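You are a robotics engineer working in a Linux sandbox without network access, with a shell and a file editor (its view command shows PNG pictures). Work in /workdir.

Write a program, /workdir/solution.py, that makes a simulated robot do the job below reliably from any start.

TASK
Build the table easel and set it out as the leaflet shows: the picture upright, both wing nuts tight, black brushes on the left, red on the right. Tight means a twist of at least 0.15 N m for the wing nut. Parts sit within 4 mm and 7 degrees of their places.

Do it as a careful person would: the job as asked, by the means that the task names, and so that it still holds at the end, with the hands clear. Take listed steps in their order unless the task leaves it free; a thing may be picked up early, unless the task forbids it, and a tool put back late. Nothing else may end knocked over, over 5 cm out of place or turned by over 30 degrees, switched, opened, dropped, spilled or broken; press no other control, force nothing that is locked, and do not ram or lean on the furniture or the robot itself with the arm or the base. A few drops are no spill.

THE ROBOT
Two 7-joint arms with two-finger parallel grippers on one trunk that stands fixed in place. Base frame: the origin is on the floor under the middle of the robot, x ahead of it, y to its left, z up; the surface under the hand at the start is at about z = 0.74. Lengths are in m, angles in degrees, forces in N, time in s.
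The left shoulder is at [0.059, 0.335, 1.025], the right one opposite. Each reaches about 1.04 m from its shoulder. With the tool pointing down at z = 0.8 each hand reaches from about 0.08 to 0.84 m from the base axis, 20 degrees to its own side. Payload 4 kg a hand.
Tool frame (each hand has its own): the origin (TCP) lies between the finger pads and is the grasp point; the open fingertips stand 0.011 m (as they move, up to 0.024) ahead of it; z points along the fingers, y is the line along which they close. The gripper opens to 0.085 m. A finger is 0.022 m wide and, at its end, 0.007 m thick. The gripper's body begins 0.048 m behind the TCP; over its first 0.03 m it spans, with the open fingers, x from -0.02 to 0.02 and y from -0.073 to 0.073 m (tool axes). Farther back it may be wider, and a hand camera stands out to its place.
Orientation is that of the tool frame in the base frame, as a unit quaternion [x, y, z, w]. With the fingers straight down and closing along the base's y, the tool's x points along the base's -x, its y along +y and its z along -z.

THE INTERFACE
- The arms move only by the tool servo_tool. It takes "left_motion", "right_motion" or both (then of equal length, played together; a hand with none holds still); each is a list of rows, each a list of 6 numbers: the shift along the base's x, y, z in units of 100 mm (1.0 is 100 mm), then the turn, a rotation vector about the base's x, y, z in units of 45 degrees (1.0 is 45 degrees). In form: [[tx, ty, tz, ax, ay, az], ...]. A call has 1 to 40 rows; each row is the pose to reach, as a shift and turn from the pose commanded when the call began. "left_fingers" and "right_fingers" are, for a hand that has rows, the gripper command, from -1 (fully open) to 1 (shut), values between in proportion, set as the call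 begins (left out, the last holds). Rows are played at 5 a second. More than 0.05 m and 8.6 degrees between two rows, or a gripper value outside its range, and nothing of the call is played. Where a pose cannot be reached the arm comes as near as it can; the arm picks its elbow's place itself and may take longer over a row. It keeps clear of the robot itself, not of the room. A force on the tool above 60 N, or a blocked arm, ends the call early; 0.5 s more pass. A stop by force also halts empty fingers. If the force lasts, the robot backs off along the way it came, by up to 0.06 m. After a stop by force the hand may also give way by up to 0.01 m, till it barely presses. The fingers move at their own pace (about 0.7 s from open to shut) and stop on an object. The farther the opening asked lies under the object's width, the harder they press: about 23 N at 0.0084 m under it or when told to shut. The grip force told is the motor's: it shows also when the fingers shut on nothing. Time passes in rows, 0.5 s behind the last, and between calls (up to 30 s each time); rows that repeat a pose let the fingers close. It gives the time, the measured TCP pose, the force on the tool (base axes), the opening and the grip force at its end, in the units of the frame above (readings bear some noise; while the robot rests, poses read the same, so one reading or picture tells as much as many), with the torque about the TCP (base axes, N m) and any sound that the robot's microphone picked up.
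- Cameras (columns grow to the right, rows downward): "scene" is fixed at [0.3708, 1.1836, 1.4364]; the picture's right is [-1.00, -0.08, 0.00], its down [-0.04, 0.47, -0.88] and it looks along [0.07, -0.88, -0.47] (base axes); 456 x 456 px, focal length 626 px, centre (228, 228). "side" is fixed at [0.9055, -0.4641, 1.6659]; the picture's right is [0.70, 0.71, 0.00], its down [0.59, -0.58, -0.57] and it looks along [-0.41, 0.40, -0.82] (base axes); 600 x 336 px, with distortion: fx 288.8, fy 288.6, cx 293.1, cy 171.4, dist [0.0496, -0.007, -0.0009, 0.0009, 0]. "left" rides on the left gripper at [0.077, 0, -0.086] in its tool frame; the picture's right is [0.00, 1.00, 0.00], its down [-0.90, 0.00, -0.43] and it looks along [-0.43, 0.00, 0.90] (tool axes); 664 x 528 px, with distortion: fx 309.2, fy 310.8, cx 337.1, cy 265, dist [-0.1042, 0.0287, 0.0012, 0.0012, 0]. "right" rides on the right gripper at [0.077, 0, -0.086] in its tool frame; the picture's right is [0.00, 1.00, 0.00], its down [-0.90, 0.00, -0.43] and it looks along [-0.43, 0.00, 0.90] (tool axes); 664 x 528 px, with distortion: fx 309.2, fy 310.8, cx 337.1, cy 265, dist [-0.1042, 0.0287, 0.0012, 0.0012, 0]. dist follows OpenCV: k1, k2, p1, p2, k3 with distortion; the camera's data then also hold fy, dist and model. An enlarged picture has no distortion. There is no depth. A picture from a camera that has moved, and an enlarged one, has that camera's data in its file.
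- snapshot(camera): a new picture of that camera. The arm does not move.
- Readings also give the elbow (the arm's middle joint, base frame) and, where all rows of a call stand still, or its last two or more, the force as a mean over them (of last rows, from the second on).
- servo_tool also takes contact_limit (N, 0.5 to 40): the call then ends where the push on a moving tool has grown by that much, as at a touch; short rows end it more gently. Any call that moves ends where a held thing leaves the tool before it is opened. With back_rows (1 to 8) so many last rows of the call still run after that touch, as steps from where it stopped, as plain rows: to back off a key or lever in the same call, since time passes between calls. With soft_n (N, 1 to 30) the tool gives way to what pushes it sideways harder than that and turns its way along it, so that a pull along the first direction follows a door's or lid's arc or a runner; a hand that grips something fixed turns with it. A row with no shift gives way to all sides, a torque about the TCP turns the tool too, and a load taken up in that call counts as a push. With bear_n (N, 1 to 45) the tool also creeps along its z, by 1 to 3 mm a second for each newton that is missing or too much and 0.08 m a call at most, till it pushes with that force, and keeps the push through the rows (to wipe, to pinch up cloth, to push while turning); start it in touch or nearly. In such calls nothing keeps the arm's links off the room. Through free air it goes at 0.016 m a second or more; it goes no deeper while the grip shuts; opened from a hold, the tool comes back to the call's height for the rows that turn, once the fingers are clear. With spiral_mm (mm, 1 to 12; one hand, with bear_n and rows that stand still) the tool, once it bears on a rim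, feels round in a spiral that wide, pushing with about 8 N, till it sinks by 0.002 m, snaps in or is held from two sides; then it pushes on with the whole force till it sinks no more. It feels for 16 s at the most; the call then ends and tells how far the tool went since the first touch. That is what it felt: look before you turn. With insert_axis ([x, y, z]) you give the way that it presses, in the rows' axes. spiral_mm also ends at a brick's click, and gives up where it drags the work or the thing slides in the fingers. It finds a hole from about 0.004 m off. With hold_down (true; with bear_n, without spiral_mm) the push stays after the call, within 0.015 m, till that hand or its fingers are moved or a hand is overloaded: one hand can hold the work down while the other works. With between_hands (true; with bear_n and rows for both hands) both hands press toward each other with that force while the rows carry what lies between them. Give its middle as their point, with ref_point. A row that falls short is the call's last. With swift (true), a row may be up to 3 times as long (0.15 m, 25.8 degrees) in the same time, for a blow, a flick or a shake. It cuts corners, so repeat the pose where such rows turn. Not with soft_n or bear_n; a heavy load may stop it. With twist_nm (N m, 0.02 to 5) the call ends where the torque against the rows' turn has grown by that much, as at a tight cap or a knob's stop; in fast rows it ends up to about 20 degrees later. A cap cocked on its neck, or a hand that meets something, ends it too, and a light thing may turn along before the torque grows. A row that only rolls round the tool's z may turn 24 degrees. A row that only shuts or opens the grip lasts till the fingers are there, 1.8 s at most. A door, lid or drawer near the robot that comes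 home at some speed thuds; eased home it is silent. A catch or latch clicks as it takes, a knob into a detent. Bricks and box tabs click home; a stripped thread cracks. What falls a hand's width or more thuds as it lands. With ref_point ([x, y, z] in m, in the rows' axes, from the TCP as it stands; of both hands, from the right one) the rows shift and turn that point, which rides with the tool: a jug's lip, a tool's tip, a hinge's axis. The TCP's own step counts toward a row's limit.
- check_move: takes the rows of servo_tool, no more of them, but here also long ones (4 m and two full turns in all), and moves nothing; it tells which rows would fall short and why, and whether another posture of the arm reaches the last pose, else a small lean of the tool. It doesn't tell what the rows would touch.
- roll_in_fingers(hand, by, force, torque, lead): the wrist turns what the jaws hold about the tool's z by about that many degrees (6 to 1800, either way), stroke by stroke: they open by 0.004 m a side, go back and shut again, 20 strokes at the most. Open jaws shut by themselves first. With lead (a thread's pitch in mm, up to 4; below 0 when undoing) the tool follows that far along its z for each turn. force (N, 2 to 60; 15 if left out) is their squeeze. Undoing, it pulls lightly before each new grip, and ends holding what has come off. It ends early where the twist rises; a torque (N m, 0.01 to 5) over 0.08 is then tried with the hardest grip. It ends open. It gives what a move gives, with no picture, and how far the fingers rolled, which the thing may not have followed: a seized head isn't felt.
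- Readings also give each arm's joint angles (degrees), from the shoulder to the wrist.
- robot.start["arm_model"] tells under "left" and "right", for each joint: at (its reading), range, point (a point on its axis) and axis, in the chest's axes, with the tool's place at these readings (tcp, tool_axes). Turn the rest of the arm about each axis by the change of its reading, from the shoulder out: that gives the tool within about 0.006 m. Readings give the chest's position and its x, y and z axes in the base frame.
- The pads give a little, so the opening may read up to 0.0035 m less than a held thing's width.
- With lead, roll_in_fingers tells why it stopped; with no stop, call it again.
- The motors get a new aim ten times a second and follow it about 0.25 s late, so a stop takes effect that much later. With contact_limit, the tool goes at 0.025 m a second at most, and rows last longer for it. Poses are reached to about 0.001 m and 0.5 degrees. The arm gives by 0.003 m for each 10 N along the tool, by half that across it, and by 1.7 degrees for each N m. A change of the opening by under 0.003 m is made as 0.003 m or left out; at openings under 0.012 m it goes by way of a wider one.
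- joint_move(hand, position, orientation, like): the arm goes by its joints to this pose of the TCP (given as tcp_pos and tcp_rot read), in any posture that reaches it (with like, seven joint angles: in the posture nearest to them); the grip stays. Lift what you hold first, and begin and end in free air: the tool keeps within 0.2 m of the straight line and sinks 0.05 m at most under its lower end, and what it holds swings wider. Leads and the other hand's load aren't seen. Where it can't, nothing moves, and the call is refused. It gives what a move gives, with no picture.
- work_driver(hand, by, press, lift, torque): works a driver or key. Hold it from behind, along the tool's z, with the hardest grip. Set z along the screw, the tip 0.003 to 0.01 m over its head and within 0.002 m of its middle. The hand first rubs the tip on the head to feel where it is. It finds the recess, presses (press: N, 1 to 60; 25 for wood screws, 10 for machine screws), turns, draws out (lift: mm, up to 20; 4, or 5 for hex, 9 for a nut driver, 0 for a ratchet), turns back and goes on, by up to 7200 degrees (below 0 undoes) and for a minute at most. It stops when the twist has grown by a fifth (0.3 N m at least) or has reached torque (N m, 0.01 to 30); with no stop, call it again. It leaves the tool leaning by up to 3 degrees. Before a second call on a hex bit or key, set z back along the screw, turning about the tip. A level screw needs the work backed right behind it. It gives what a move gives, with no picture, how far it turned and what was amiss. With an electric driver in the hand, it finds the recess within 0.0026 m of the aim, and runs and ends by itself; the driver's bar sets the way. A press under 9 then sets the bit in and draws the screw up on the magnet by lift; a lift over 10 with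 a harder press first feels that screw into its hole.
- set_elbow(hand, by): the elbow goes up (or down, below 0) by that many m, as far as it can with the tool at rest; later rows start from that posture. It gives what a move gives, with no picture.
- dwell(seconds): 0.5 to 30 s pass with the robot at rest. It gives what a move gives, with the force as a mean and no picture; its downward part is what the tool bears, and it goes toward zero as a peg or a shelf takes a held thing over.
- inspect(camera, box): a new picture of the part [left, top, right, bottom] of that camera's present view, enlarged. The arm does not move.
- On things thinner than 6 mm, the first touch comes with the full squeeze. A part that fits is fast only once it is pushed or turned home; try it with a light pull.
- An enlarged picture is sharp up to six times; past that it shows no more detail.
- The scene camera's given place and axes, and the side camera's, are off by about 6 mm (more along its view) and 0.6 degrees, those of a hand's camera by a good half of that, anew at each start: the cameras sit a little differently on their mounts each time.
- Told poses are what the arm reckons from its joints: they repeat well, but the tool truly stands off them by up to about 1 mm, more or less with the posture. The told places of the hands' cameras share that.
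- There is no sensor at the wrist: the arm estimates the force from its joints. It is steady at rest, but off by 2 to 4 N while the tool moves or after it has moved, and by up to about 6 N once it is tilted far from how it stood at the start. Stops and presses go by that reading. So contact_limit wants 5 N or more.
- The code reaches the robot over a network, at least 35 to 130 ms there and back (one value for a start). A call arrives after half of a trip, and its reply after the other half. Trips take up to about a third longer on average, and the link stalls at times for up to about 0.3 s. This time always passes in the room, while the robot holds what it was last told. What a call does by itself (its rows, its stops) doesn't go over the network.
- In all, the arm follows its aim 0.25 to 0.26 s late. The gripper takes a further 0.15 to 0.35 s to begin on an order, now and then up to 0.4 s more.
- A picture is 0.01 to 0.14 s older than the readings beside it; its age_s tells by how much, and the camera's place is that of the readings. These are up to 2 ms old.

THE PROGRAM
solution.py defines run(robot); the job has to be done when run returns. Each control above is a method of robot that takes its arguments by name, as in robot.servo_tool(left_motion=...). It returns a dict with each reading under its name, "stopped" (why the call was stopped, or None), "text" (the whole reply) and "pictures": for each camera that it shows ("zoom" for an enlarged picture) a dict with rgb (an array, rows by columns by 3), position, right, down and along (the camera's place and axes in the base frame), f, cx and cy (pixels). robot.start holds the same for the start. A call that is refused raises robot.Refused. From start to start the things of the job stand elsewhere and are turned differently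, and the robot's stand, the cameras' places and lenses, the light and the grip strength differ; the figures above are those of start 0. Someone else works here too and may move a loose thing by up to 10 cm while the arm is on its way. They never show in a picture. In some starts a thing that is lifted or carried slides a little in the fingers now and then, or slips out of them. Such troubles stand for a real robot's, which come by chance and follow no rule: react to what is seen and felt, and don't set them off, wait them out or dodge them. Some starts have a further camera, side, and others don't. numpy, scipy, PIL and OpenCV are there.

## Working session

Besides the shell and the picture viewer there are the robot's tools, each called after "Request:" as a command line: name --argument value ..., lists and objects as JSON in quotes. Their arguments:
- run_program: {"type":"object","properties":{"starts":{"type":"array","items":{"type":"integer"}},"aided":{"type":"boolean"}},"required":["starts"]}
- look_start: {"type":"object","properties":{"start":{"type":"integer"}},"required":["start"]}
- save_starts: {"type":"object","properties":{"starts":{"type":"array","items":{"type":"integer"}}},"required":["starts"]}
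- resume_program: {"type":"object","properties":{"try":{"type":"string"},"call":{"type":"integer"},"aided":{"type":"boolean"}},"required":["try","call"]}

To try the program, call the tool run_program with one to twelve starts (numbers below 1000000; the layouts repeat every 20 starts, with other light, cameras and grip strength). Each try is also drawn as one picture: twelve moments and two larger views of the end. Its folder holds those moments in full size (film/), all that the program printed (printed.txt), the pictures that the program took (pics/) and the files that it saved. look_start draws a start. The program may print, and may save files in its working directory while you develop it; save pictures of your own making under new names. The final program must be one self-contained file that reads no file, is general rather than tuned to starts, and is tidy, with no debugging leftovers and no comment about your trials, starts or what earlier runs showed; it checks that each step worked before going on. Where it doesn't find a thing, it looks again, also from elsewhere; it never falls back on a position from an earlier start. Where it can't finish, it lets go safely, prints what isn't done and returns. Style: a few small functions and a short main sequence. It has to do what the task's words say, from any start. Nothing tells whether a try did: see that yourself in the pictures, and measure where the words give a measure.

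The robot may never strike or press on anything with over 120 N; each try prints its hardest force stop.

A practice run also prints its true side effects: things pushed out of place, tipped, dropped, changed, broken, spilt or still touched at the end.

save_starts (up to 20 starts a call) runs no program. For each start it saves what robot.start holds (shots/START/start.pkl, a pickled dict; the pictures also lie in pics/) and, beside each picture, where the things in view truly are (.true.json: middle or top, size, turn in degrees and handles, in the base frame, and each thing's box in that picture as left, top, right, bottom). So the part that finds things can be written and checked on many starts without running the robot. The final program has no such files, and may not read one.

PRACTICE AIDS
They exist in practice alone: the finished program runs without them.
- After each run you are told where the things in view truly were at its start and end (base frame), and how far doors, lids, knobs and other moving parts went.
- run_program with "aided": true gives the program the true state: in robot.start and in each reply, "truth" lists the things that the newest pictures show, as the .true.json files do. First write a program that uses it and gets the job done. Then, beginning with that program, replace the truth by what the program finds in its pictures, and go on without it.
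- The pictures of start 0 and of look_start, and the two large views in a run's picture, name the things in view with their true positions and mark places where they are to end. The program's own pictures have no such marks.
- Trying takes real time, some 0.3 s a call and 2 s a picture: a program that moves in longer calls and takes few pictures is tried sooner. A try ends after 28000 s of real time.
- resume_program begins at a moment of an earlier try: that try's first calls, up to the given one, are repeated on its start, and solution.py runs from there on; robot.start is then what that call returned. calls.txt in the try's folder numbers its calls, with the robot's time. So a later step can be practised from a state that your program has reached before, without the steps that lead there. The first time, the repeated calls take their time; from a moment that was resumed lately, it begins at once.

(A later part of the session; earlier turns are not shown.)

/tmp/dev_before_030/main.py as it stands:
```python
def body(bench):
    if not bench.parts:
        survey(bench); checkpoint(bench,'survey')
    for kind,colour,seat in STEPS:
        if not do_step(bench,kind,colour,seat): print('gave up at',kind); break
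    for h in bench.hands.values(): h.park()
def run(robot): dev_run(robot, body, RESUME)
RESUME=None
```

```bash
cd /workdir; ls; ls dev; wc -l dev/*.py; cat dev/build.sh; cat dev/main.py; cat dev/devtail.py
```

```text
dev
pics
runs
shots
solution.py
start0
a_geometry.py
b_view.py
build.sh
c_kin.py
crop.py
d_parts.py
devtail.py
dim_base.py
dim_left.py
dim_right.py
e_hand.py
f_survey.py
fake.py
g_grips.py
grip.pkl
h_seeing.py
i_handling.py
j_nuts.py
k_job.py
kin.py
lib0.py
log.sh
m1.py
main.py
main_full.py
mont.py
mounts0.pkl
offsim.py
plantest.py
seg.sh
show.py
sub.py
sum.sh
survey0.pkl
tools.py
x1.py
x2.py
x3.py
   244 dev/a_geometry.py
   212 dev/b_view.py
   112 dev/c_kin.py
     8 dev/crop.py
   191 dev/d_parts.py
    76 dev/devtail.py
    26 dev/dim_base.py
    33 dev/dim_left.py
    31 dev/dim_right.py
   385 dev/e_hand.py
   255 dev/f_survey.py
    40 dev/fake.py
   340 dev/g_grips.py
   163 dev/h_seeing.py
   302 dev/i_handling.py
   148 dev/j_nuts.py
   175 dev/k_job.py
    16 dev/kin.py
    49 dev/lib0.py
    17 dev/m1.py
    13 dev/main.py
     8 dev/main_full.py
    14 dev/mont.py
    56 dev/offsim.py
    28 dev/plantest.py
    21 dev/show.py
     4 dev/sub.py
   107 dev/tools.py
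    28 dev/x1.py
    33 dev/x2.py
    14 dev/x3.py
  3149 total
#!/bin/bash
# dev build: sources + tracing harness + the given main
cd /workdir; cat dev/[a-z]_*.py dev/devtail.py ${1:-dev/main.py} > solution.py; python3 -c "import ast;ast.parse(open('solution.py').read())"; python3 -m pyflakes solution.py 2>/dev/null | grep -v "imported but\|redefinition" | head
def body(bench):
    try:
        if not bench.parts:
            find_kit(bench); checkpoint(bench,'survey')
        for step in STEPS:
            do_step(bench, *step)
        look_over(bench); print('all done'); trace('ALL DONE')
    except Trouble as trouble:
        print('Stopped:', trouble, [kind for kind, _, seat in STEPS if not is_done(bench, seat)][:1]); trace('STOPPED', trouble)
    for hand in bench.hands.values():
        stand_clear(hand)
def run(robot): dev_run(robot, body, RESUME)
RESUME=None


import pickle, time, re, sys
np.set_printoptions(precision=2, suppress=True, linewidth=200)
def fmt(v):
    if isinstance(v, np.ndarray) and v.shape == (4, 4):
        return '<%s|%s>' % (' '.join('%.1f' % x for x in v[:3, 3] * 1000), ' '.join('%.1f' % x for x in turn_of(v)))
    if isinstance(v, (float, np.floating)): return '%.3g' % v
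    return str(v)
class Spy:
    def __init__(self, robot):
        self.r = robot; self.n = 0; self.t = robot.start.get('time', 0); self.views = []
        self.start = robot.start; self.Refused = robot.Refused; self.last = robot.start
    def odd(self, name, text):
        text = text.replace('the force on the tool changed by as much as was asked', 'TOUCH').replace("; the commanded pose now lies on the row's line, as far along as the tool got", '')
        trace('  *', name, text[:400])
    def __getattr__(self, name):
        def call(**kw):
            r = getattr(self.r, name)(**kw); self.n += 1; self.t = r.get('time', self.t)
            if 'time' in r: self.last = r
            odd = [l for l in r.get('text', '').split('\n') if l.strip() and not re.match(r'(time|left_|right_|chest|head pan|picture|Picture|\w+ joints allow)', l.strip())]
            if odd and name not in ('snapshot', 'inspect'): self.odd(name, ' / '.join(odd))
            return r
        return call
SPY = None
LOGF = []
STIFF = []
def trace(*a):
    LOGF.append('[%d %.0fs] ' % (SPY.n if SPY else 0, SPY.t if SPY else 0) + ' '.join(fmt(v) for v in a))
    if not SPY: print(LOGF[-1])
def state_of(bench, full=False):
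    return dict(lost=[{k: v for k, v in vars(p).items() if k != 'shape'} for p in bench.lost], parts=[{k: v for k, v in vars(p).items() if k != 'shape'} for p in bench.parts], clutter=bench.clutter, strays=np.float32(bench.strays) if full else None,
                hands={s: dict(mount=h.mount.copy(), bias=h.bias, pose=h.pose, hold=h.hold, taken=h.taken, width=h.width, opening=h.opening, joints=h.joints,
                               load=bench.parts.index(h.load) if h.load else None) for s, h in bench.hands.items()})
def restore(bench, st):
    bench.parts = []
    for d in st['parts']:
        p = Part(d['kind'], d['pose']); vars(p).update(d); bench.parts.append(p); p.pose = p.pose.copy(); p.pose[:3, :3] = Rotation.from_matrix(p.pose[:3, :3]).as_matrix()
    bench.clutter = st['clutter']; bench.lost = []
    for d in st.get('lost', []):
        p = Part(d['kind'], d['pose']); vars(p).update(d); bench.lost.append(p)
    for p, d in zip(bench.parts, st['parts']):
        if 'fast' not in d: p.fast = p.seat is not None
    if st.get('strays') is not None: bench.strays = st['strays'].astype(float)
    for s, d in st['hands'].items():
        h = bench.hands[s]; h.mount[:] = d['mount']; h.bias, h.pose, h.hold = d['bias'], d['pose'], d['hold']
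        h.taken = d.get('taken'); h.width = d.get('width', 0)
        h.load = bench.parts[d['load']] if d['load'] is not None else None
STATES = {}
LOOKS = []
_look = Hand.look
def look(self, *a, **k):
    v = _look(self, *a, **k)
    LOOKS.append(dict(n=SPY.n, side=self.side, screens=v.screens, state=state_of(self.bench)))
    return v
Hand.look = look
def checkpoint(bench, name):
    STATES[SPY.n] = state_of(bench, True); trace('=== checkpoint', name)
def dev_run(robot, body, resume=None):
    global SPY
    SPY = Spy(robot)
    if resume:
        old = pickle.load(open('/workdir/runs/%s/dev.pkl' % resume[0], 'rb'))
        SPY.start = {**old['start'], **{k: v for k, v in robot.start.items() if k != 'pictures'}}
        SPY.start['pictures'] = old['start']['pictures']; SPY.start['arm_model'] = old['start']['arm_model']; SPY.n = resume[1]
        STATES.update({k: v for k, v in old['states'].items() if k <= resume[1]})
    t0 = time.time()
    try:
        bench = Bench(SPY)
        if resume: restore(bench, old['states'][resume[-1]]); STATES[resume[1]] = old['states'][resume[-1]]
        body(bench)
    except Exception:
        import traceback; e = traceback.format_exc(); trace('EXC', ' < '.join(re.findall(r'line (\d+, in \w+)', e)[::-1][:6]), e.strip().split('\n')[-1]); print(LOGF[-1][-300:])
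    trace('real', time.time() - t0, 'cpu', time.process_time()); print(LOGF[-1])
    open('log.txt', 'w').write('\n'.join(LOGF) + '\n')
    pickle.dump(dict(start=SPY.start, states=STATES, looks=LOOKS, stiff=STIFF), open('dev.pkl', 'wb'))
```

```bash
cd /workdir; cat dev/d_parts.py dev/e_hand.py
```

```text
# ----------------------------------------------------------------------------------------------
# The kit, in mm. Each part's frame has x away from the robot, y to the left and z up as it is laid out.
# ----------------------------------------------------------------------------------------------
TABLE = 0.74
SIDES = {'right': -1, 'left': 1}
SOCKETS = shift(0.0572, 0, 0.055) @ ry(11)      # the top of the leaning block, in the base's frame
FOOT = SOCKETS @ shift(z=-0.030)                # midway between the feet of the uprights
STUD = shift(z=0.226)                           # the tip of an upright's screw
CAMERA = shift(0.077, 0, -0.086) @ turn([-19.93, -19.93, 88.4])
FULL_OPENING = 0.0853
TIPS = [0, 1, 5, 6]                             # which of the gripper's boxes are the fingers' ends


def at(x=0.0, y=0.0, z=0.0):
    """A shift given in mm."""
    return shift(x * MM, y * MM, z * MM)


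def base_shape():
    shape = Shape(8).block((-100, -150, 0), (100, 150, 18.4)).block((-21, -85, -40), (21, 85, 0), SOCKETS)
    for side in (-1, 1):
        shape.square(0, 60 * side, 0, 18.6, SOCKETS)
        shape.block((0, 128.2 * side - 14, 18), (90, 128.2 * side + 14, 53.6))
        shape.ring(18, 128.2 * side, 53.6, 5.4, count=12).ring(72, 128.2 * side, 53.6, 5.4, count=12)
        shape.ring(-62.2, 112.2 * side, 27.8, 22.7).ring(-62.2, 112.2 * side, 27.8, 26)
        for yaw in range(0, 360, 45):
            shape.solid((23.5, -9, 18), (24.5, 9, 27.5), at(-62.2, 112.2 * side) @ rz(yaw))
        for low, high in (((24, 20), (28, 56)), ((-28, 20), (-24, 56)), ((-28, 56), (28, 60))):
            shape.block((*low, 18.4), (*high, 24), at(-64.2) @ rz(90 - 90 * side), foot=True)
    return shape


def tray_shape(front, holder_x, holder_size):
    shape = Shape(10).solid((front, -115, 0), (front + 300, 115, 6))
    for inset in (0, 5):
        x0, x1, y = front + inset, front + 300 - inset, 115 - inset
        shape.outline([(x0, -y, 9.6), (x1, -y, 9.6), (x1, y, 9.6), (x0, y, 9.6)])
    for x in (front, front + 295):
        shape.solid((x, -115, 0), (x + 5, 115, 10))
    for y in (-115, 110):
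        shape.solid((front, y, 0), (front + 300, y + 5, 10))
    width, length, height = holder_size
    return shape.block((holder_x - width / 2, -length / 2, 6), (holder_x + width / 2, length / 2, height))


def wood_tray_shape():
    shape = tray_shape(-165, 108, (32.8, 168, 32.5))
    for x in (40, 62):
        shape.solid((x, -62, 6), (x + 8, -38, 25.5)).solid((x, 38, 6), (x + 8, 62, 25.5))
    for y in (-35, 35):
        shape.solid((-81, y - 5, 6), (-45, y + 5, 14)).solid((-136, y - 5, 6), (-120, y + 5, 13))
    return shape


def small_tray_shape():
    shape = tray_shape(-156, 117, (30, 200, 37.5))
    for y in (25, 75):
        shape.solid((-60, y - 7, 6), (-36, y + 7, 23)).solid((-65, -y - 4, 6), (-57, -y + 4, 14))
    return shape


def stud_shape(count):
    """The screw on top of an upright, about its tip."""
    shape = Shape().ring(0, 0, 0, 2.05, count=count).ring(0, 0, -1, 2.95, count=count, soft=True)
    return shape.rod((0, 0, -10), (0, 0, -1.5), 2.95, count=count // 2).solid((-1.4, -1.4, -21), (1.4, 1.4, 0))


def upright_shape():
    shape = Shape(8).block((-9, -9, 0), (9, 9, 201), foot=True).solid((-7, -7, 201), (7, 7, 205))
    shape.outline([(-7, -7, 205), (7, -7, 205), (7, 7, 205), (-7, 7, 205)])
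    for side in (rz(0), rz(90), rz(180), rz(270)):
        shape.edge((9, -9, 0), (9, 9, 0), X, frame=side, count=8)
    return shape.ring(0, 0, 0, 3.1, frame=at(-9, 0, 50) @ ry(-90), count=12).include(stud_shape(8), STUD)


def peg_shape():
    shape = Shape().rod((-13, 0, 0), (-1, 0, 0), 7).rod((5, 0, 0), (22, 0, 0), 3).solid((-16, -5, -5), (0, 5, 5))
    shape.ring(0, 0, -0.2, 7, frame=ry(90), soft=True).ring(0, 0, 15.45, 6.6, frame=ry(-90), soft=True)
    return shape.ring(0, 0, 25.2, 2.5, frame=ry(90), count=16, soft=True).solid((0, -2, -2), (25, 2, 2))


def slider_shape(length, thickness, lip):
    """The ledge or the clamp bar: a slat with two square holes and a lip along its front."""
    shape = Shape(6).block((-24, -length / 2, 0), (24, length / 2, thickness), foot=True)
    shape.block((-24, -length / 2, lip[0]), (-20, length / 2, lip[1]))
    return shape.square(7, 60, thickness, 19.2).square(7, -60, thickness, 19.2)


def rail_shape():
    return Shape(6).block((-12, -80, 0), (12, 80, 10), foot=True).ring(0, 60, 10, 3.66).ring(0, -60, 10, 3.66)


def nut_shape():
    shape = Shape(2).rod((0, 0, 1), (0, 0, 8), 7, count=5).solid((-4.5, -4.5, 0), (4.5, 4.5, 9))
    shape.ring(0, 0, 0, 6.9, face=-Z, wall=True).ring(0, 0, 9, 6.9, wall=True).ring(0, 0, 9, 2.7, count=8)
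    wing = np.array([(7, 2), (13, 5), (16, 15.3), (15.3, 17.2), (13, 18.1), (10, 18), (8.2, 16.5), (5.8, 9)])
    for side in (rz(0), rz(180)):
        shape.solid((-2, 8.5, 6), (2, 13.5, 17), side)
        for a, b in zip(wing, wing[1:]):
            count, out = int(np.ceil(np.linalg.norm(b - a) / 1.5)), unit(np.cross((0, *(b - a)), X))
            shape.edge((2, *a), (2, *b), X, out, side, count).edge((-2, *a), (-2, *b), -X, out, side, count)
    return shape


def pot_shape():
    shape = Shape().ring(0, 0, 42, 22, count=36, wall=True).ring(0, 0, 42, 19, count=36).rod((0, 0, 4), (0, 0, 38), 22)
    shape.ring(0, 0, 0.3, 22, face=-Z, count=24, wall=True)
    for yaw in (0, 45, 90, 135):
        shape.solid((-20, -8.4, 0), (20, 8.4, 41), rz(yaw))
    return shape


def brush_shape():
    shape = Shape().rod((0, 0, 5), (0, 0, 35), 4.0, 4.46, count=8).rod((0, 0, 35), (0, 0, 60), 4.46, 4.8, count=6)
    shape.rod((0, 0, 60), (0, 0, 85), 4.8, 5.3, count=6).rod((0, 0, 85), (0, 0, 110), 5.3, 4.9, count=6)
    shape.ring(0, 0, 110.5, 5, face=None, count=24).ring(0, 0, 138.5, 4.3, face=None, count=24)
    return shape.ring(0, 0, 0.3, 2.6, face=-Z, count=16, wall=True).solid((-3, -3, 3), (3, 3, 168)).solid((-1.5, -1.5, 0), (1.5, 1.5, 3))


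SHAPES = {
    'base': base_shape(), 'wood tray': wood_tray_shape(), 'small tray': small_tray_shape(),
    'upright': upright_shape(), 'peg': peg_shape(), 'ledge': slider_shape(190, 16, (16, 23)),
    'picture': Shape(6).block((-6, -74, 0), (6, 74, 105), foot=True), 'clamp bar': slider_shape(170, 14.2, (-7, 0)),
    'head rail': rail_shape(), 'washer': Shape().ring(0, 0, 2, 9, count=32).ring(0, 0, 2, 3.4).solid((-6, -6, 0), (6, 6, 2)),
    'nut': nut_shape(), 'palette': Shape(5).block((-23, -55, 0), (23, 55, 16), foot=True), 'pot': pot_shape(),
    'brush': brush_shape(),
}

# Where the parts are packed, in their tray's frame.
PACKED = {
    'wood tray': [('upright', at(108, -60, 6)), ('upright', at(108, 60, 6)), ('ledge', at(0, 0, 6)),
                  ('picture', at(55, 0, 6)), ('clamp bar', at(-65, 0, 14.4)), ('head rail', at(-128, 0, 13))],
    'small tray': [('peg', at(-62, 75, 21)), ('peg', at(-62, 25, 21)), ('washer', at(-61, -25, 15)),
                   ('washer', at(-61, -75, 15)), ('palette', at(0, 0, 6))]
                  + [('brush', at(117, y, 6)) for y in (75, 25, -25, -75)],
}

# The ways in which a loose part may lie, the handiest first: its middle over the origin and its length along y.
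RESTS = {
    'upright': [at(0, 113, 9) @ rx(90) @ rz(roll) for roll in (-90, 0, 180, 90)],
    'peg': [at(0, -4.5, 7) @ rz(90), at(z=16) @ ry(-90)],
    'ledge': [at(), at(-11, 0, 24) @ ry(90), at(11, 0, 24) @ ry(-90), at(z=19.5) @ ry(171)],
    'picture': [at(), at(-52.5, 0, 6) @ ry(90), at(52.5, 0, 6) @ ry(-90)],
    'clamp bar': [at(z=3.7) @ ry(9), at(-4, 0, 24) @ ry(90), at(4, 0, 24) @ ry(-90), at(z=14.2) @ ry(180)],
    'head rail': [at(), at(-5, 0, 12) @ ry(90)],
    'washer': [at()],
    'nut': [at()] + [at(-9, 0, 7) @ ry(90) @ rz(roll) for roll in (-19, 19)] + [at(-7, 0, 11.4) @ ry(124)],
    'palette': [at(), at(-8, 0, 23) @ ry(90), at(z=16) @ ry(180)],
    'pot': [at(), at(-21, 0, 22) @ ry(90)],
    'brush': [at(0, 84, 5) @ rx(90)],
}
ON_STUD = ('washer', 'nut')
LEANS = {'upright': 30, 'peg': 30, 'ledge': 10, 'clamp bar': 10, 'head rail': 20, 'nut': 28, 'palette': 10, 'pot': 15, 'brush': 20}
FOOTPRINTS = {'upright': (18, 226), 'peg': (14, 40), 'ledge': (48, 190), 'picture': (105, 148), 'clamp bar': (48, 170),
              'head rail': (24, 160), 'washer': (18, 18), 'nut': (26, 26), 'palette': (46, 110), 'pot': (44, 44),
              'brush': (10, 168)}

# The logarithms of red over green and of green over blue.
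CHROMAS = {'nut': (0.16, 0.5), 'pot': (-0.42, -0.22), 'clamp bar': (0.34, 0.22), 'peg': (0.34, 0.22),
           'upright': (0.28, 0.42), 'ledge': (0.28, 0.42), 'head rail': (0.28, 0.42)}


def finger_tip(opening):
    """How far the fingertips stand ahead of the TCP, in mm."""
    return np.sqrt(57 ** 2 - (opening / MM / 2 - 5) ** 2) - 32.7


@functools.lru_cache(maxsize=None)
def gripper_boxes(opening):
    """The gripper, its camera and the wrist in the tool's frame."""
    half, tip, shape = opening / MM / 2, finger_tip(opening), Shape()
    lean = np.degrees(np.arcsin((half - 5) / 57))
    for side in (rz(0), rz(180)):
        shape.solid((-11, half, tip - 38), (11, half + 7.3, tip), side)
        shape.solid((-8, half + 7, tip - 38), (8, half + 13.5, tip - 5), side)
        shape.solid((-14, half + 3, tip - 58), (14, half + 31, tip - 39), side)
        shape.solid((-19.5, -6, -6), (19.5, 6, 62), side @ at(0, 12.7, -77) @ rx(-lean))
        shape.solid((-14, -7, -48), (14, 8, 0), side @ at(0, half + 26, tip - 49) @ rx(36 - 0.85 * lean))
    shape.solid((-20, -37, -92), (20, 37, -48)).solid((-55, -20, -128), (-20, 20, -78)).solid((63, -22, -122), (100, 22, -80))
    shape.solid((-38, -38, -150), (38, 38, -90)).solid((-45, -45, -345), (45, 45, -150))
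    return shape.solid((45, -47, -185), (75, 47, -150)).boxes


def pad_shape(opening):
    half, tip = opening / MM / 2, finger_tip(opening)
    shape = Shape(4)
    for side in (rz(0), rz(180)):
        shape.block((-11.3, half, tip - 37), (11.3, half + 7.1, tip - 0.2), side, foot=True)
    return shape


# ----------------------------------------------------------------------------------------------
# The hands and what stands around them
# ----------------------------------------------------------------------------------------------
ROOM = 0.018        # the least gap to things on a way through the air
SLIDE = 0.015       # and that much more under a load, which may slide in the fingers


class Trouble(Exception):
    """A step did not work."""


class Lost(Trouble):
    """A part is not where it was thought to be."""

    def __init__(self, part):
        super().__init__(f'the {part.kind} is not where it was')
        self.part = part


class Part:
    def __init__(self, kind, pose):
        self.kind, self.pose, self.shape = kind, pose, SHAPES[kind]
        self.seat = None        # once it is built in, its place in the base's frame
        self.fast = False       # whether it has been checked there
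        self.lay = pose         # where it was last at rest
        self.colour = None
        self.failed = []        # grips that did not work on it

    @property
    def middle(self):
        corners = corners_of(self.shape.boxes)
        return carry(self.pose, (corners.min(axis=0) + corners.max(axis=0)) / 2)

    @property
    def boxes(self):
        return self.pose @ self.shape.boxes


class Bench:
    """All that is known of the table."""

    def __init__(self, robot):
        self.parts, self.lost = [], []
        self.strays = np.zeros((0, 6))      # points in the scans, with their colours, that no part accounts for
        self.clutter = NO_BOXES
        self.table = Shape().solid((0, -1000, 640), (1300, 1000, 740)).boxes
        self.hands = {side: Hand(robot, side, self) for side in SIDES}

    def all(self, kind):
        return [part for part in self.parts if part.kind == kind]

    @property
    def base(self):
        return self.all('base')[0]

    def seated(self, seat):
        return next((part for part in self.parts if np.array_equal(part.seat, seat)), None)

    @property
    def built(self):
        """The base, the uprights on it, and then the other parts that are in their seats."""
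        seated = [part for part in self.parts if part.seat is not None]
        return [self.base] + sorted(seated, key=lambda part: part.kind != 'upright')

    def screens(self, *but):
        """The boxes of the parts that are at rest, which may hide things from a camera."""
        but += tuple(hand.load for hand in self.hands.values())
        return np.concatenate([NO_BOXES] + [part.boxes for part in self.parts if part not in but])

    def things(self, *but):
        return np.concatenate([self.screens(*but), self.table, self.clutter])

    def obstacles(self, hand):
        return np.concatenate([self.things(), hand.other.boxes()])

    def floor(self, points, *but):
        """The height of whatever would bear a thing laid down at each of the points."""
        heights = np.full(len(points), TABLE)
        for box in self.screens(*but):
            top = box[2, 3] + np.abs(box[2, :3]).max()
            if top < TABLE + 0.065:
                heights[(distance_to([box], np.c_[points[:, :2], np.full(len(points), box[2, 3])]) < MM) & (heights < top)] = top
        return heights

    def distances(self, points):
        """How far each point lies from the nearest part, the trays' bare floors aside."""
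        return distance_to([box for part in self.parts for box in part.boxes[part.kind in PACKED:]], points[:, :3])

    def note(self, points):
        """Keeps the points that no part accounts for, and makes columns to keep clear of where they crowd."""
        distances = self.distances(points)
        self.strays, points = points[distances > 0.005], points[distances > 0.025]
        if self.parts:
            points = points[distance_to([self.base.boxes[0] @ np.diag([1, 1, 30, 1])], points[:, :3]) > 0.01]
        voxels, counts = np.unique(np.floor((points[:, :3] - TABLE * Z) / 0.015), axis=0, return_counts=True)
        heights = {(x, y): z for x, y, z in voxels[counts > 30] if z > 0}
        self.clutter = np.array([at(15 * x + 7.5, 15 * y + 7.5, TABLE / MM) @ np.diag([0.0075, 0.0075, 0.015 * (z + 1), 1])
                                 for (x, y), z in heights.items()]).reshape(-1, 4, 4)

    def tops(self, *but):
        """Points on the things that are tall enough to be in a forearm's way."""
        corners = corners_of(self.things(*but))
        return np.unique(np.round(corners[corners[:, 2] > TABLE + 0.15] / 0.03), axis=0) * 0.03


class Hand:
    """One arm with its gripper and camera. pose is where the tool is meant to be, felt where it reads."""

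    def __init__(self, robot, side, bench):
        self.robot, self.side, self.bench = robot, side, bench
        self.chain = Chain(robot.start, side)
        self.mount, self.bias = np.zeros(6), np.eye(4)
        self.lens = View(robot.start['pictures'][side], self.mount)
        self.load = None                        # the part in the fingers
        self.hold = self.taken = None           # its pose in the tool's frame: now, and as it was taken
        self.width = 0.0                        # the opening as it was taken
        self.misses = 0                         # how often it has failed to put its load in
        self.read(robot.start)
        self.pose = self.felt

    @property
    def other(self):
        return self.bench.hands['left' if self.side == 'right' else 'right']

    @property
    def felt(self):
        return self.told @ self.bias

    def boxes(self):
        """The gripper in the base frame."""
        return self.felt @ gripper_boxes(round(self.opening, 3))

    def read(self, reply):
        self.told = shift(*reply[self.side + '_tcp_pos'])
        self.told[:3, :3] = Rotation.from_quat(reply[self.side + '_tcp_rot']).as_matrix()
        self.joints = np.array(reply[self.side + '_joint angles'], float)
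        self.force = np.array(reply[self.side + '_ft_force'], float)
        self.torque = np.array(reply[self.side + '_ft_torque'], float)
        self.opening = reply[self.side + '_opening']
        if self.load:
            self.load.pose = self.felt @ self.hold
            if self.opening < self.width - 3.5 * MM or 'left the tool' in (reply['stopped'] or ''):
                part, self.load, self.pose = self.load, None, self.felt
                raise Lost(part)

    def pick_up(self, part, hold):
        self.load, self.hold, self.taken, self.width, self.misses = part, hold, hold, self.opening, 0

    @property
    def grip(self):
        """The grip that the hand has on its load."""
        return types.SimpleNamespace(pose=inv(self.hold), width=self.width, open=self.width + 9 * MM, blind=False)

    def let_go(self):
        self.load = None
        self.fingers(self.width + 9 * MM)

    def back_off(self, distance):
        """Draws the fingers back along themselves."""
        start = self.felt if apart(self.pose, self.felt)[0] > 3 * MM else self.pose
        self.follow(line(start, start @ shift(z=-0.015), 0.005) + line(start @ shift(z=-0.015), start @ shift(z=-distance), 0.015))
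        self.pose = self.felt

    def follow(self, poses, **options):
        """Plays one row for each pose. Gives the reason if it was stopped."""
        for first in range(0, len(poses), 40):
            some = poses[first:first + 40]
            rows = [[*(place_of(pose) - place_of(self.pose)) * 10, *turn_of(pose @ inv(self.pose)) / 45] for pose in some]
            try:
                reply = self.robot.servo_tool(**{self.side + '_motion': np.round(rows, 6).tolist()}, **options)
            except self.robot.Refused as refusal:
                raise Trouble(str(refusal)) from refusal
            self.read(reply)
            astray = reply['stopped'] or 'bear_n' in options or 'soft_n' in options
            self.pose = self.felt if astray else some[-1]
            if reply['stopped']:
                return reply['stopped']
        return None

    def go(self, *poses, step=0.025, **options):
        return self.follow(path_through([self.pose, *poses], step)[1:] + [poses[-1]], **options)

    def aim(self, pose):
        """Goes to a pose nearby, and then makes up for what the arm is off by."""
        for _ in range(3):
            self.go(pose, step=0.004)
            if apart(self.felt, pose)[0] < 0.6 * MM:
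                break
            self.settle()

    def creep(self, pose, way, step, limit):
        """Goes along the way to the pose, unless it is held up twice on end by limit N. Gives the way that is left."""
        left, stalls = (place_of(pose) - place_of(self.felt)) @ way, 0
        for _ in range(12):
            stop = self.go(moved(pose, -max(left - 1.5 * MM, 0) * way), pose, step=step, contact_limit=limit)
            before, left = left, (place_of(pose) - place_of(self.felt)) @ way
            stalls = stalls + 1 if left > before - 1.2 * MM else 0
            trace('  creep', left * 1000, stop and 'stop', self.force)
            if not stop or left < 1.2 * MM or stalls > 1:
                break
        return left

    def fingers(self, opening):
        command = float(np.clip(1 - 2 * opening / FULL_OPENING, -1, 1))
        self.follow([self.pose], **{self.side + '_fingers': command})

    def look(self, points=None):
        """A new picture from this hand's camera, enlarged about the points if they fill little of it."""
        box = None
        if points is not None:
            self.lens.told = self.felt @ CAMERA
            pixels = self.lens.project(points)
            middle, half = (pixels.max(axis=0) + pixels.min(axis=0)) / 2, np.ptp(pixels, axis=0) / 2 + 12
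            half = np.array(self.lens.size) / 2 * max(0.2, *(2 * half / self.lens.size))
            if half[0] < 0.4 * self.lens.size[0]:
                middle = np.clip(middle, half, self.lens.size - half)
                box = [int(value) for value in (*middle - half, *middle + half)]
        if box:
            picture = self.robot.inspect(camera=self.side, box=box)['pictures']['zoom']
        else:
            picture = self.robot.snapshot(camera=self.side)['pictures'][self.side]
        view = View(picture, self.mount)
        self.bias = inv(self.told) @ view.told @ inv(CAMERA)
        self.settle()
        view.screens = np.concatenate([self.boxes()[:11], self.other.boxes()])
        if self.load:
            self.load.pose = self.felt @ self.hold
        return view

    def look_past_load(self, points=None):
        """Like look, for fitting other things than the load."""
        view = self.look(points)
        if self.load:
            view.screens = np.concatenate([view.screens, self.load.boxes])
        return view

    def settle(self):
        """With the tool in free air, brings the pose that it is meant to have nearer to the one that it has."""
        distance, angle = apart(self.pose, self.felt)
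        self.pose = self.felt if distance > 2 * MM or angle > 0.8 else line(self.pose, self.felt, distance / 3.5 + 1e-9)[0]

    def travel(self, goal, then=(), short=False):
        """Takes the tool to the goal by a clear way, in a posture that lets it go on through the poses in then.

        With short it stays in free air, before the last straight piece."""
        for ahead in (None, 0.42, 0.55):
            if ahead:
                self.rise_to(ahead, 0.25 * SIDES[self.side], 1.12)
            route = self.best_route(goal, then)
            if route:
                return self.drive(*route[:2], route[2][:1] if short else route[2])
        raise Trouble('there is no clear way for the arm')

    def drive(self, leave, posture, arrive):
        """Servoes through some poses, swings to the posture if there is one, and servoes through the others."""
        if posture is None:
            stop = self.follow(leave + arrive + arrive[-1:])
        else:
            stop = self.follow(leave) or self.swing(posture) or self.go(arrive[0]) or self.follow(arrive[1:] + arrive[-1:])
        if stop or apart(self.felt, arrive[-1])[0] > max(6 * MM, self.gap_finder()(self.felt) * 2):
            self.pose = self.felt
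            trace('short', arrive[-1], self.felt, self.joints, posture)
            raise Trouble(stop or 'the arm fell short')
        self.settle()

    def best_route(self, goal, then=()):
        """The first route that is about as good as can be, else the best of them, else None."""
        self.mind_surroundings()
        wanted = self.chain.postures_for([goal, *then], self.joints)
        if not wanted:
            raise Trouble('the arm cannot reach there')
        best = np.inf, None
        for cost, route in itertools.islice(self.routes(goal, then, wanted), 60):
            best = min(best, (cost, route), key=lambda option: option[0])
            if best[0] < wanted[0][0] + 0.6:
                break
        return best[1]

    def routes(self, goal, then, wanted):
        """Clear routes to the goal with their costs, the shortest first."""
        chain, gap = self.chain, self.gap_finder(SLIDE)
        limit = max(BEARABLE, chain.strain(self.joints[None])[0] + 1)
        onward = path_through([goal, *then], 0.1, 20)
        outs = [(out, *chain.track(self.joints, line(self.pose, out, 0.03), limit)) for out in self.ways_out(self.pose)]
        pairs = itertools.product([out[:2] for out in outs if np.isfinite(out[2][0])], self.ways_out(goal))
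        for (out, start), back in sorted(pairs, key=lambda pair: length_of([self.pose, pair[0][0], pair[1], goal])):
            leave = [] if out is self.pose else line(self.pose, out, 0.02) + [out]
            arrive = [back] if back is goal else [back] + line(back, goal, 0.02)
            if all(gap(pose) > ROOM for pose in line(out, back, 0.015, 4)):
                end, strain = chain.track(start, line(out, back, 0.04) + arrive, limit)
                cost = 0.02 * strain[0] + chain.track(end, onward)[1][0]
                yield cost, (leave + line(out, back, 0.04), None, arrive)
            for cost, posture in wanted:
                end, strain = chain.track(posture, line(goal, back, 0.03))
                postures = np.linspace(start[0], end[0], int(np.abs(end - start).max() / 2) + 2)
                if max(strain[0], *chain.strain(postures)) < limit and all(gap(pose) > ROOM for pose in chain.forward(postures)[0]):
                    yield cost + 0.02 * strain[0] + 0.3, (leave, end[0], arrive)

    def mind_surroundings(self):
        self.chain.avoid = np.concatenate([self.other.chain.column, self.other.chain.limbs(self.other.joints)[0]])
        self.chain.tops = self.bench.tops()

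    def gap_finder(self, slid=0.0):
        """A function that tells how near to things the gripper and its load, if it slid down, come with the tool at a pose."""
        gripper, obstacles = gripper_boxes(round(self.opening, 3)), self.bench.obstacles(self)
        load = self.hold @ self.load.shape.boxes if self.load else NO_BOXES
        return lambda pose: clearance(np.concatenate([pose @ gripper, pose @ load, moved(pose, -slid * Z) @ load]), obstacles, ROOM + MM)

    def ways_out(self, pose):
        """Poses in free air that the tool gets to in a straight line without coming nearer to anything."""
        gap, air = self.gap_finder(), self.gap_finder(SLIDE)
        least, found = min(gap(pose) - 1.5 * MM, 0.011), [pose] * bool(air(pose) > ROOM)
        for way in unit([Z, Z - X, Z - 0.2 * X, Z - pose[:3, 2], -pose[:3, 2], Z + 0.3 * Y, Z - 0.3 * Y]):
            for step in range(1, 27):
                out = moved(pose, 0.01 * step * way)
                if gap(out) < least:
                    break
                if step in (4, 8, 15, 26) and air(out) > ROOM and all(apart(out, other)[0] > 0.035 for other in found):
                    found.append(out)
        return found

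    def swing(self, posture):
        """Moves the joints straight to the posture, a piece at a time."""
        for step in np.linspace(self.joints, posture, int(np.abs(posture - self.joints).max() / 50) + 2)[1:]:
            pose = self.chain.forward(step)[0][0]
            try:
                reply = self.robot.joint_move(hand=self.side, position=place_of(pose).tolist(), like=step.tolist(),
                                              orientation=Rotation.from_matrix(pose[:3, :3]).as_quat().tolist())
            except self.robot.Refused as refusal:
                trace('refused', refusal, self.joints, step)
                return str(refusal)
            self.read(reply)
            self.pose = self.felt
            if reply['stopped']:
                return reply['stopped']
        return None

    def travel_to_easiest(self, goals, flaw=lambda goal: 0):
        """Goes to one of the goals; the earlier ones in the list are the better."""
        self.mind_surroundings()
        gap = self.gap_finder(SLIDE)
        goals = [goal for goal in goals if gap(goal) > ROOM]
        costs = [self.chain.effort([goal], self.joints) + 0.03 * rank + 3 * flaw(goal) for rank, goal in enumerate(goals)]
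        for rank in np.argsort(costs)[:min(5, np.isfinite(costs).sum())]:
            route = self.best_route(goals[rank])
            if route:
                return self.drive(*route)
        raise Trouble('there is no room for the hand')

    @property
    def yaw(self):
        return yaw_of(self.pose @ ry(180))

    def go_and_look(self, target, distance, yaws=None, leans=(10, 25, -10, 40), points=None, unlike=None):
        """A view of the target from about that distance, the wrist leant toward the shoulder, unlike another view."""
        yaws = self.yaw + np.array([0, 35, -35, 80, -80, 180]) if yaws is None else yaws
        axis = unit(np.cross(Z, self.chain.points[1] - target))
        eye = place_of(CAMERA) + distance * unit((-0.26, 0, 0.97))
        goals = [shift(*target) @ turn(axis * lean) @ pointing(yaw, 0) @ shift(*-eye) for lean in leans for yaw in yaws]
        things = self.bench.screens()
        eyes = [place_of(goal @ CAMERA) for goal in goals]
        self.travel_to_easiest([goal for goal, eye in zip(goals, eyes)
                                if not (unlike and np.linalg.norm(eye - place_of(unlike.pose)) < 0.35 * distance)],
                               lambda goal: hidden(place_of(goal @ CAMERA), around(shift(*target + 0.015 * Z), 0.012), things).mean())
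        return self.look_past_load(points)

    def scan(self):
        """Three views, each a small step from the first."""
        camera, views = self.pose @ CAMERA, [self.look()]
        for step in (shift(x=0.04), shift(y=0.04)):
            self.travel(camera @ step @ inv(CAMERA))
            views.append(self.look())
        return views

    def rise_to(self, x, y, z):
        """Goes to that place, pointing down."""
        self.travel_to_easiest([shift(x, y, z) @ pointing(self.yaw + more, 0) for more in (0, 25, -25, 60, -60)])

    def park(self):
        """Takes the hand out of the other's way."""
        place = np.array([0.38, 0.45 * SIDES[self.side], 1.1])
        if np.linalg.norm(place_of(self.pose) - place) > 0.03:
            self.rise_to(*place)
```

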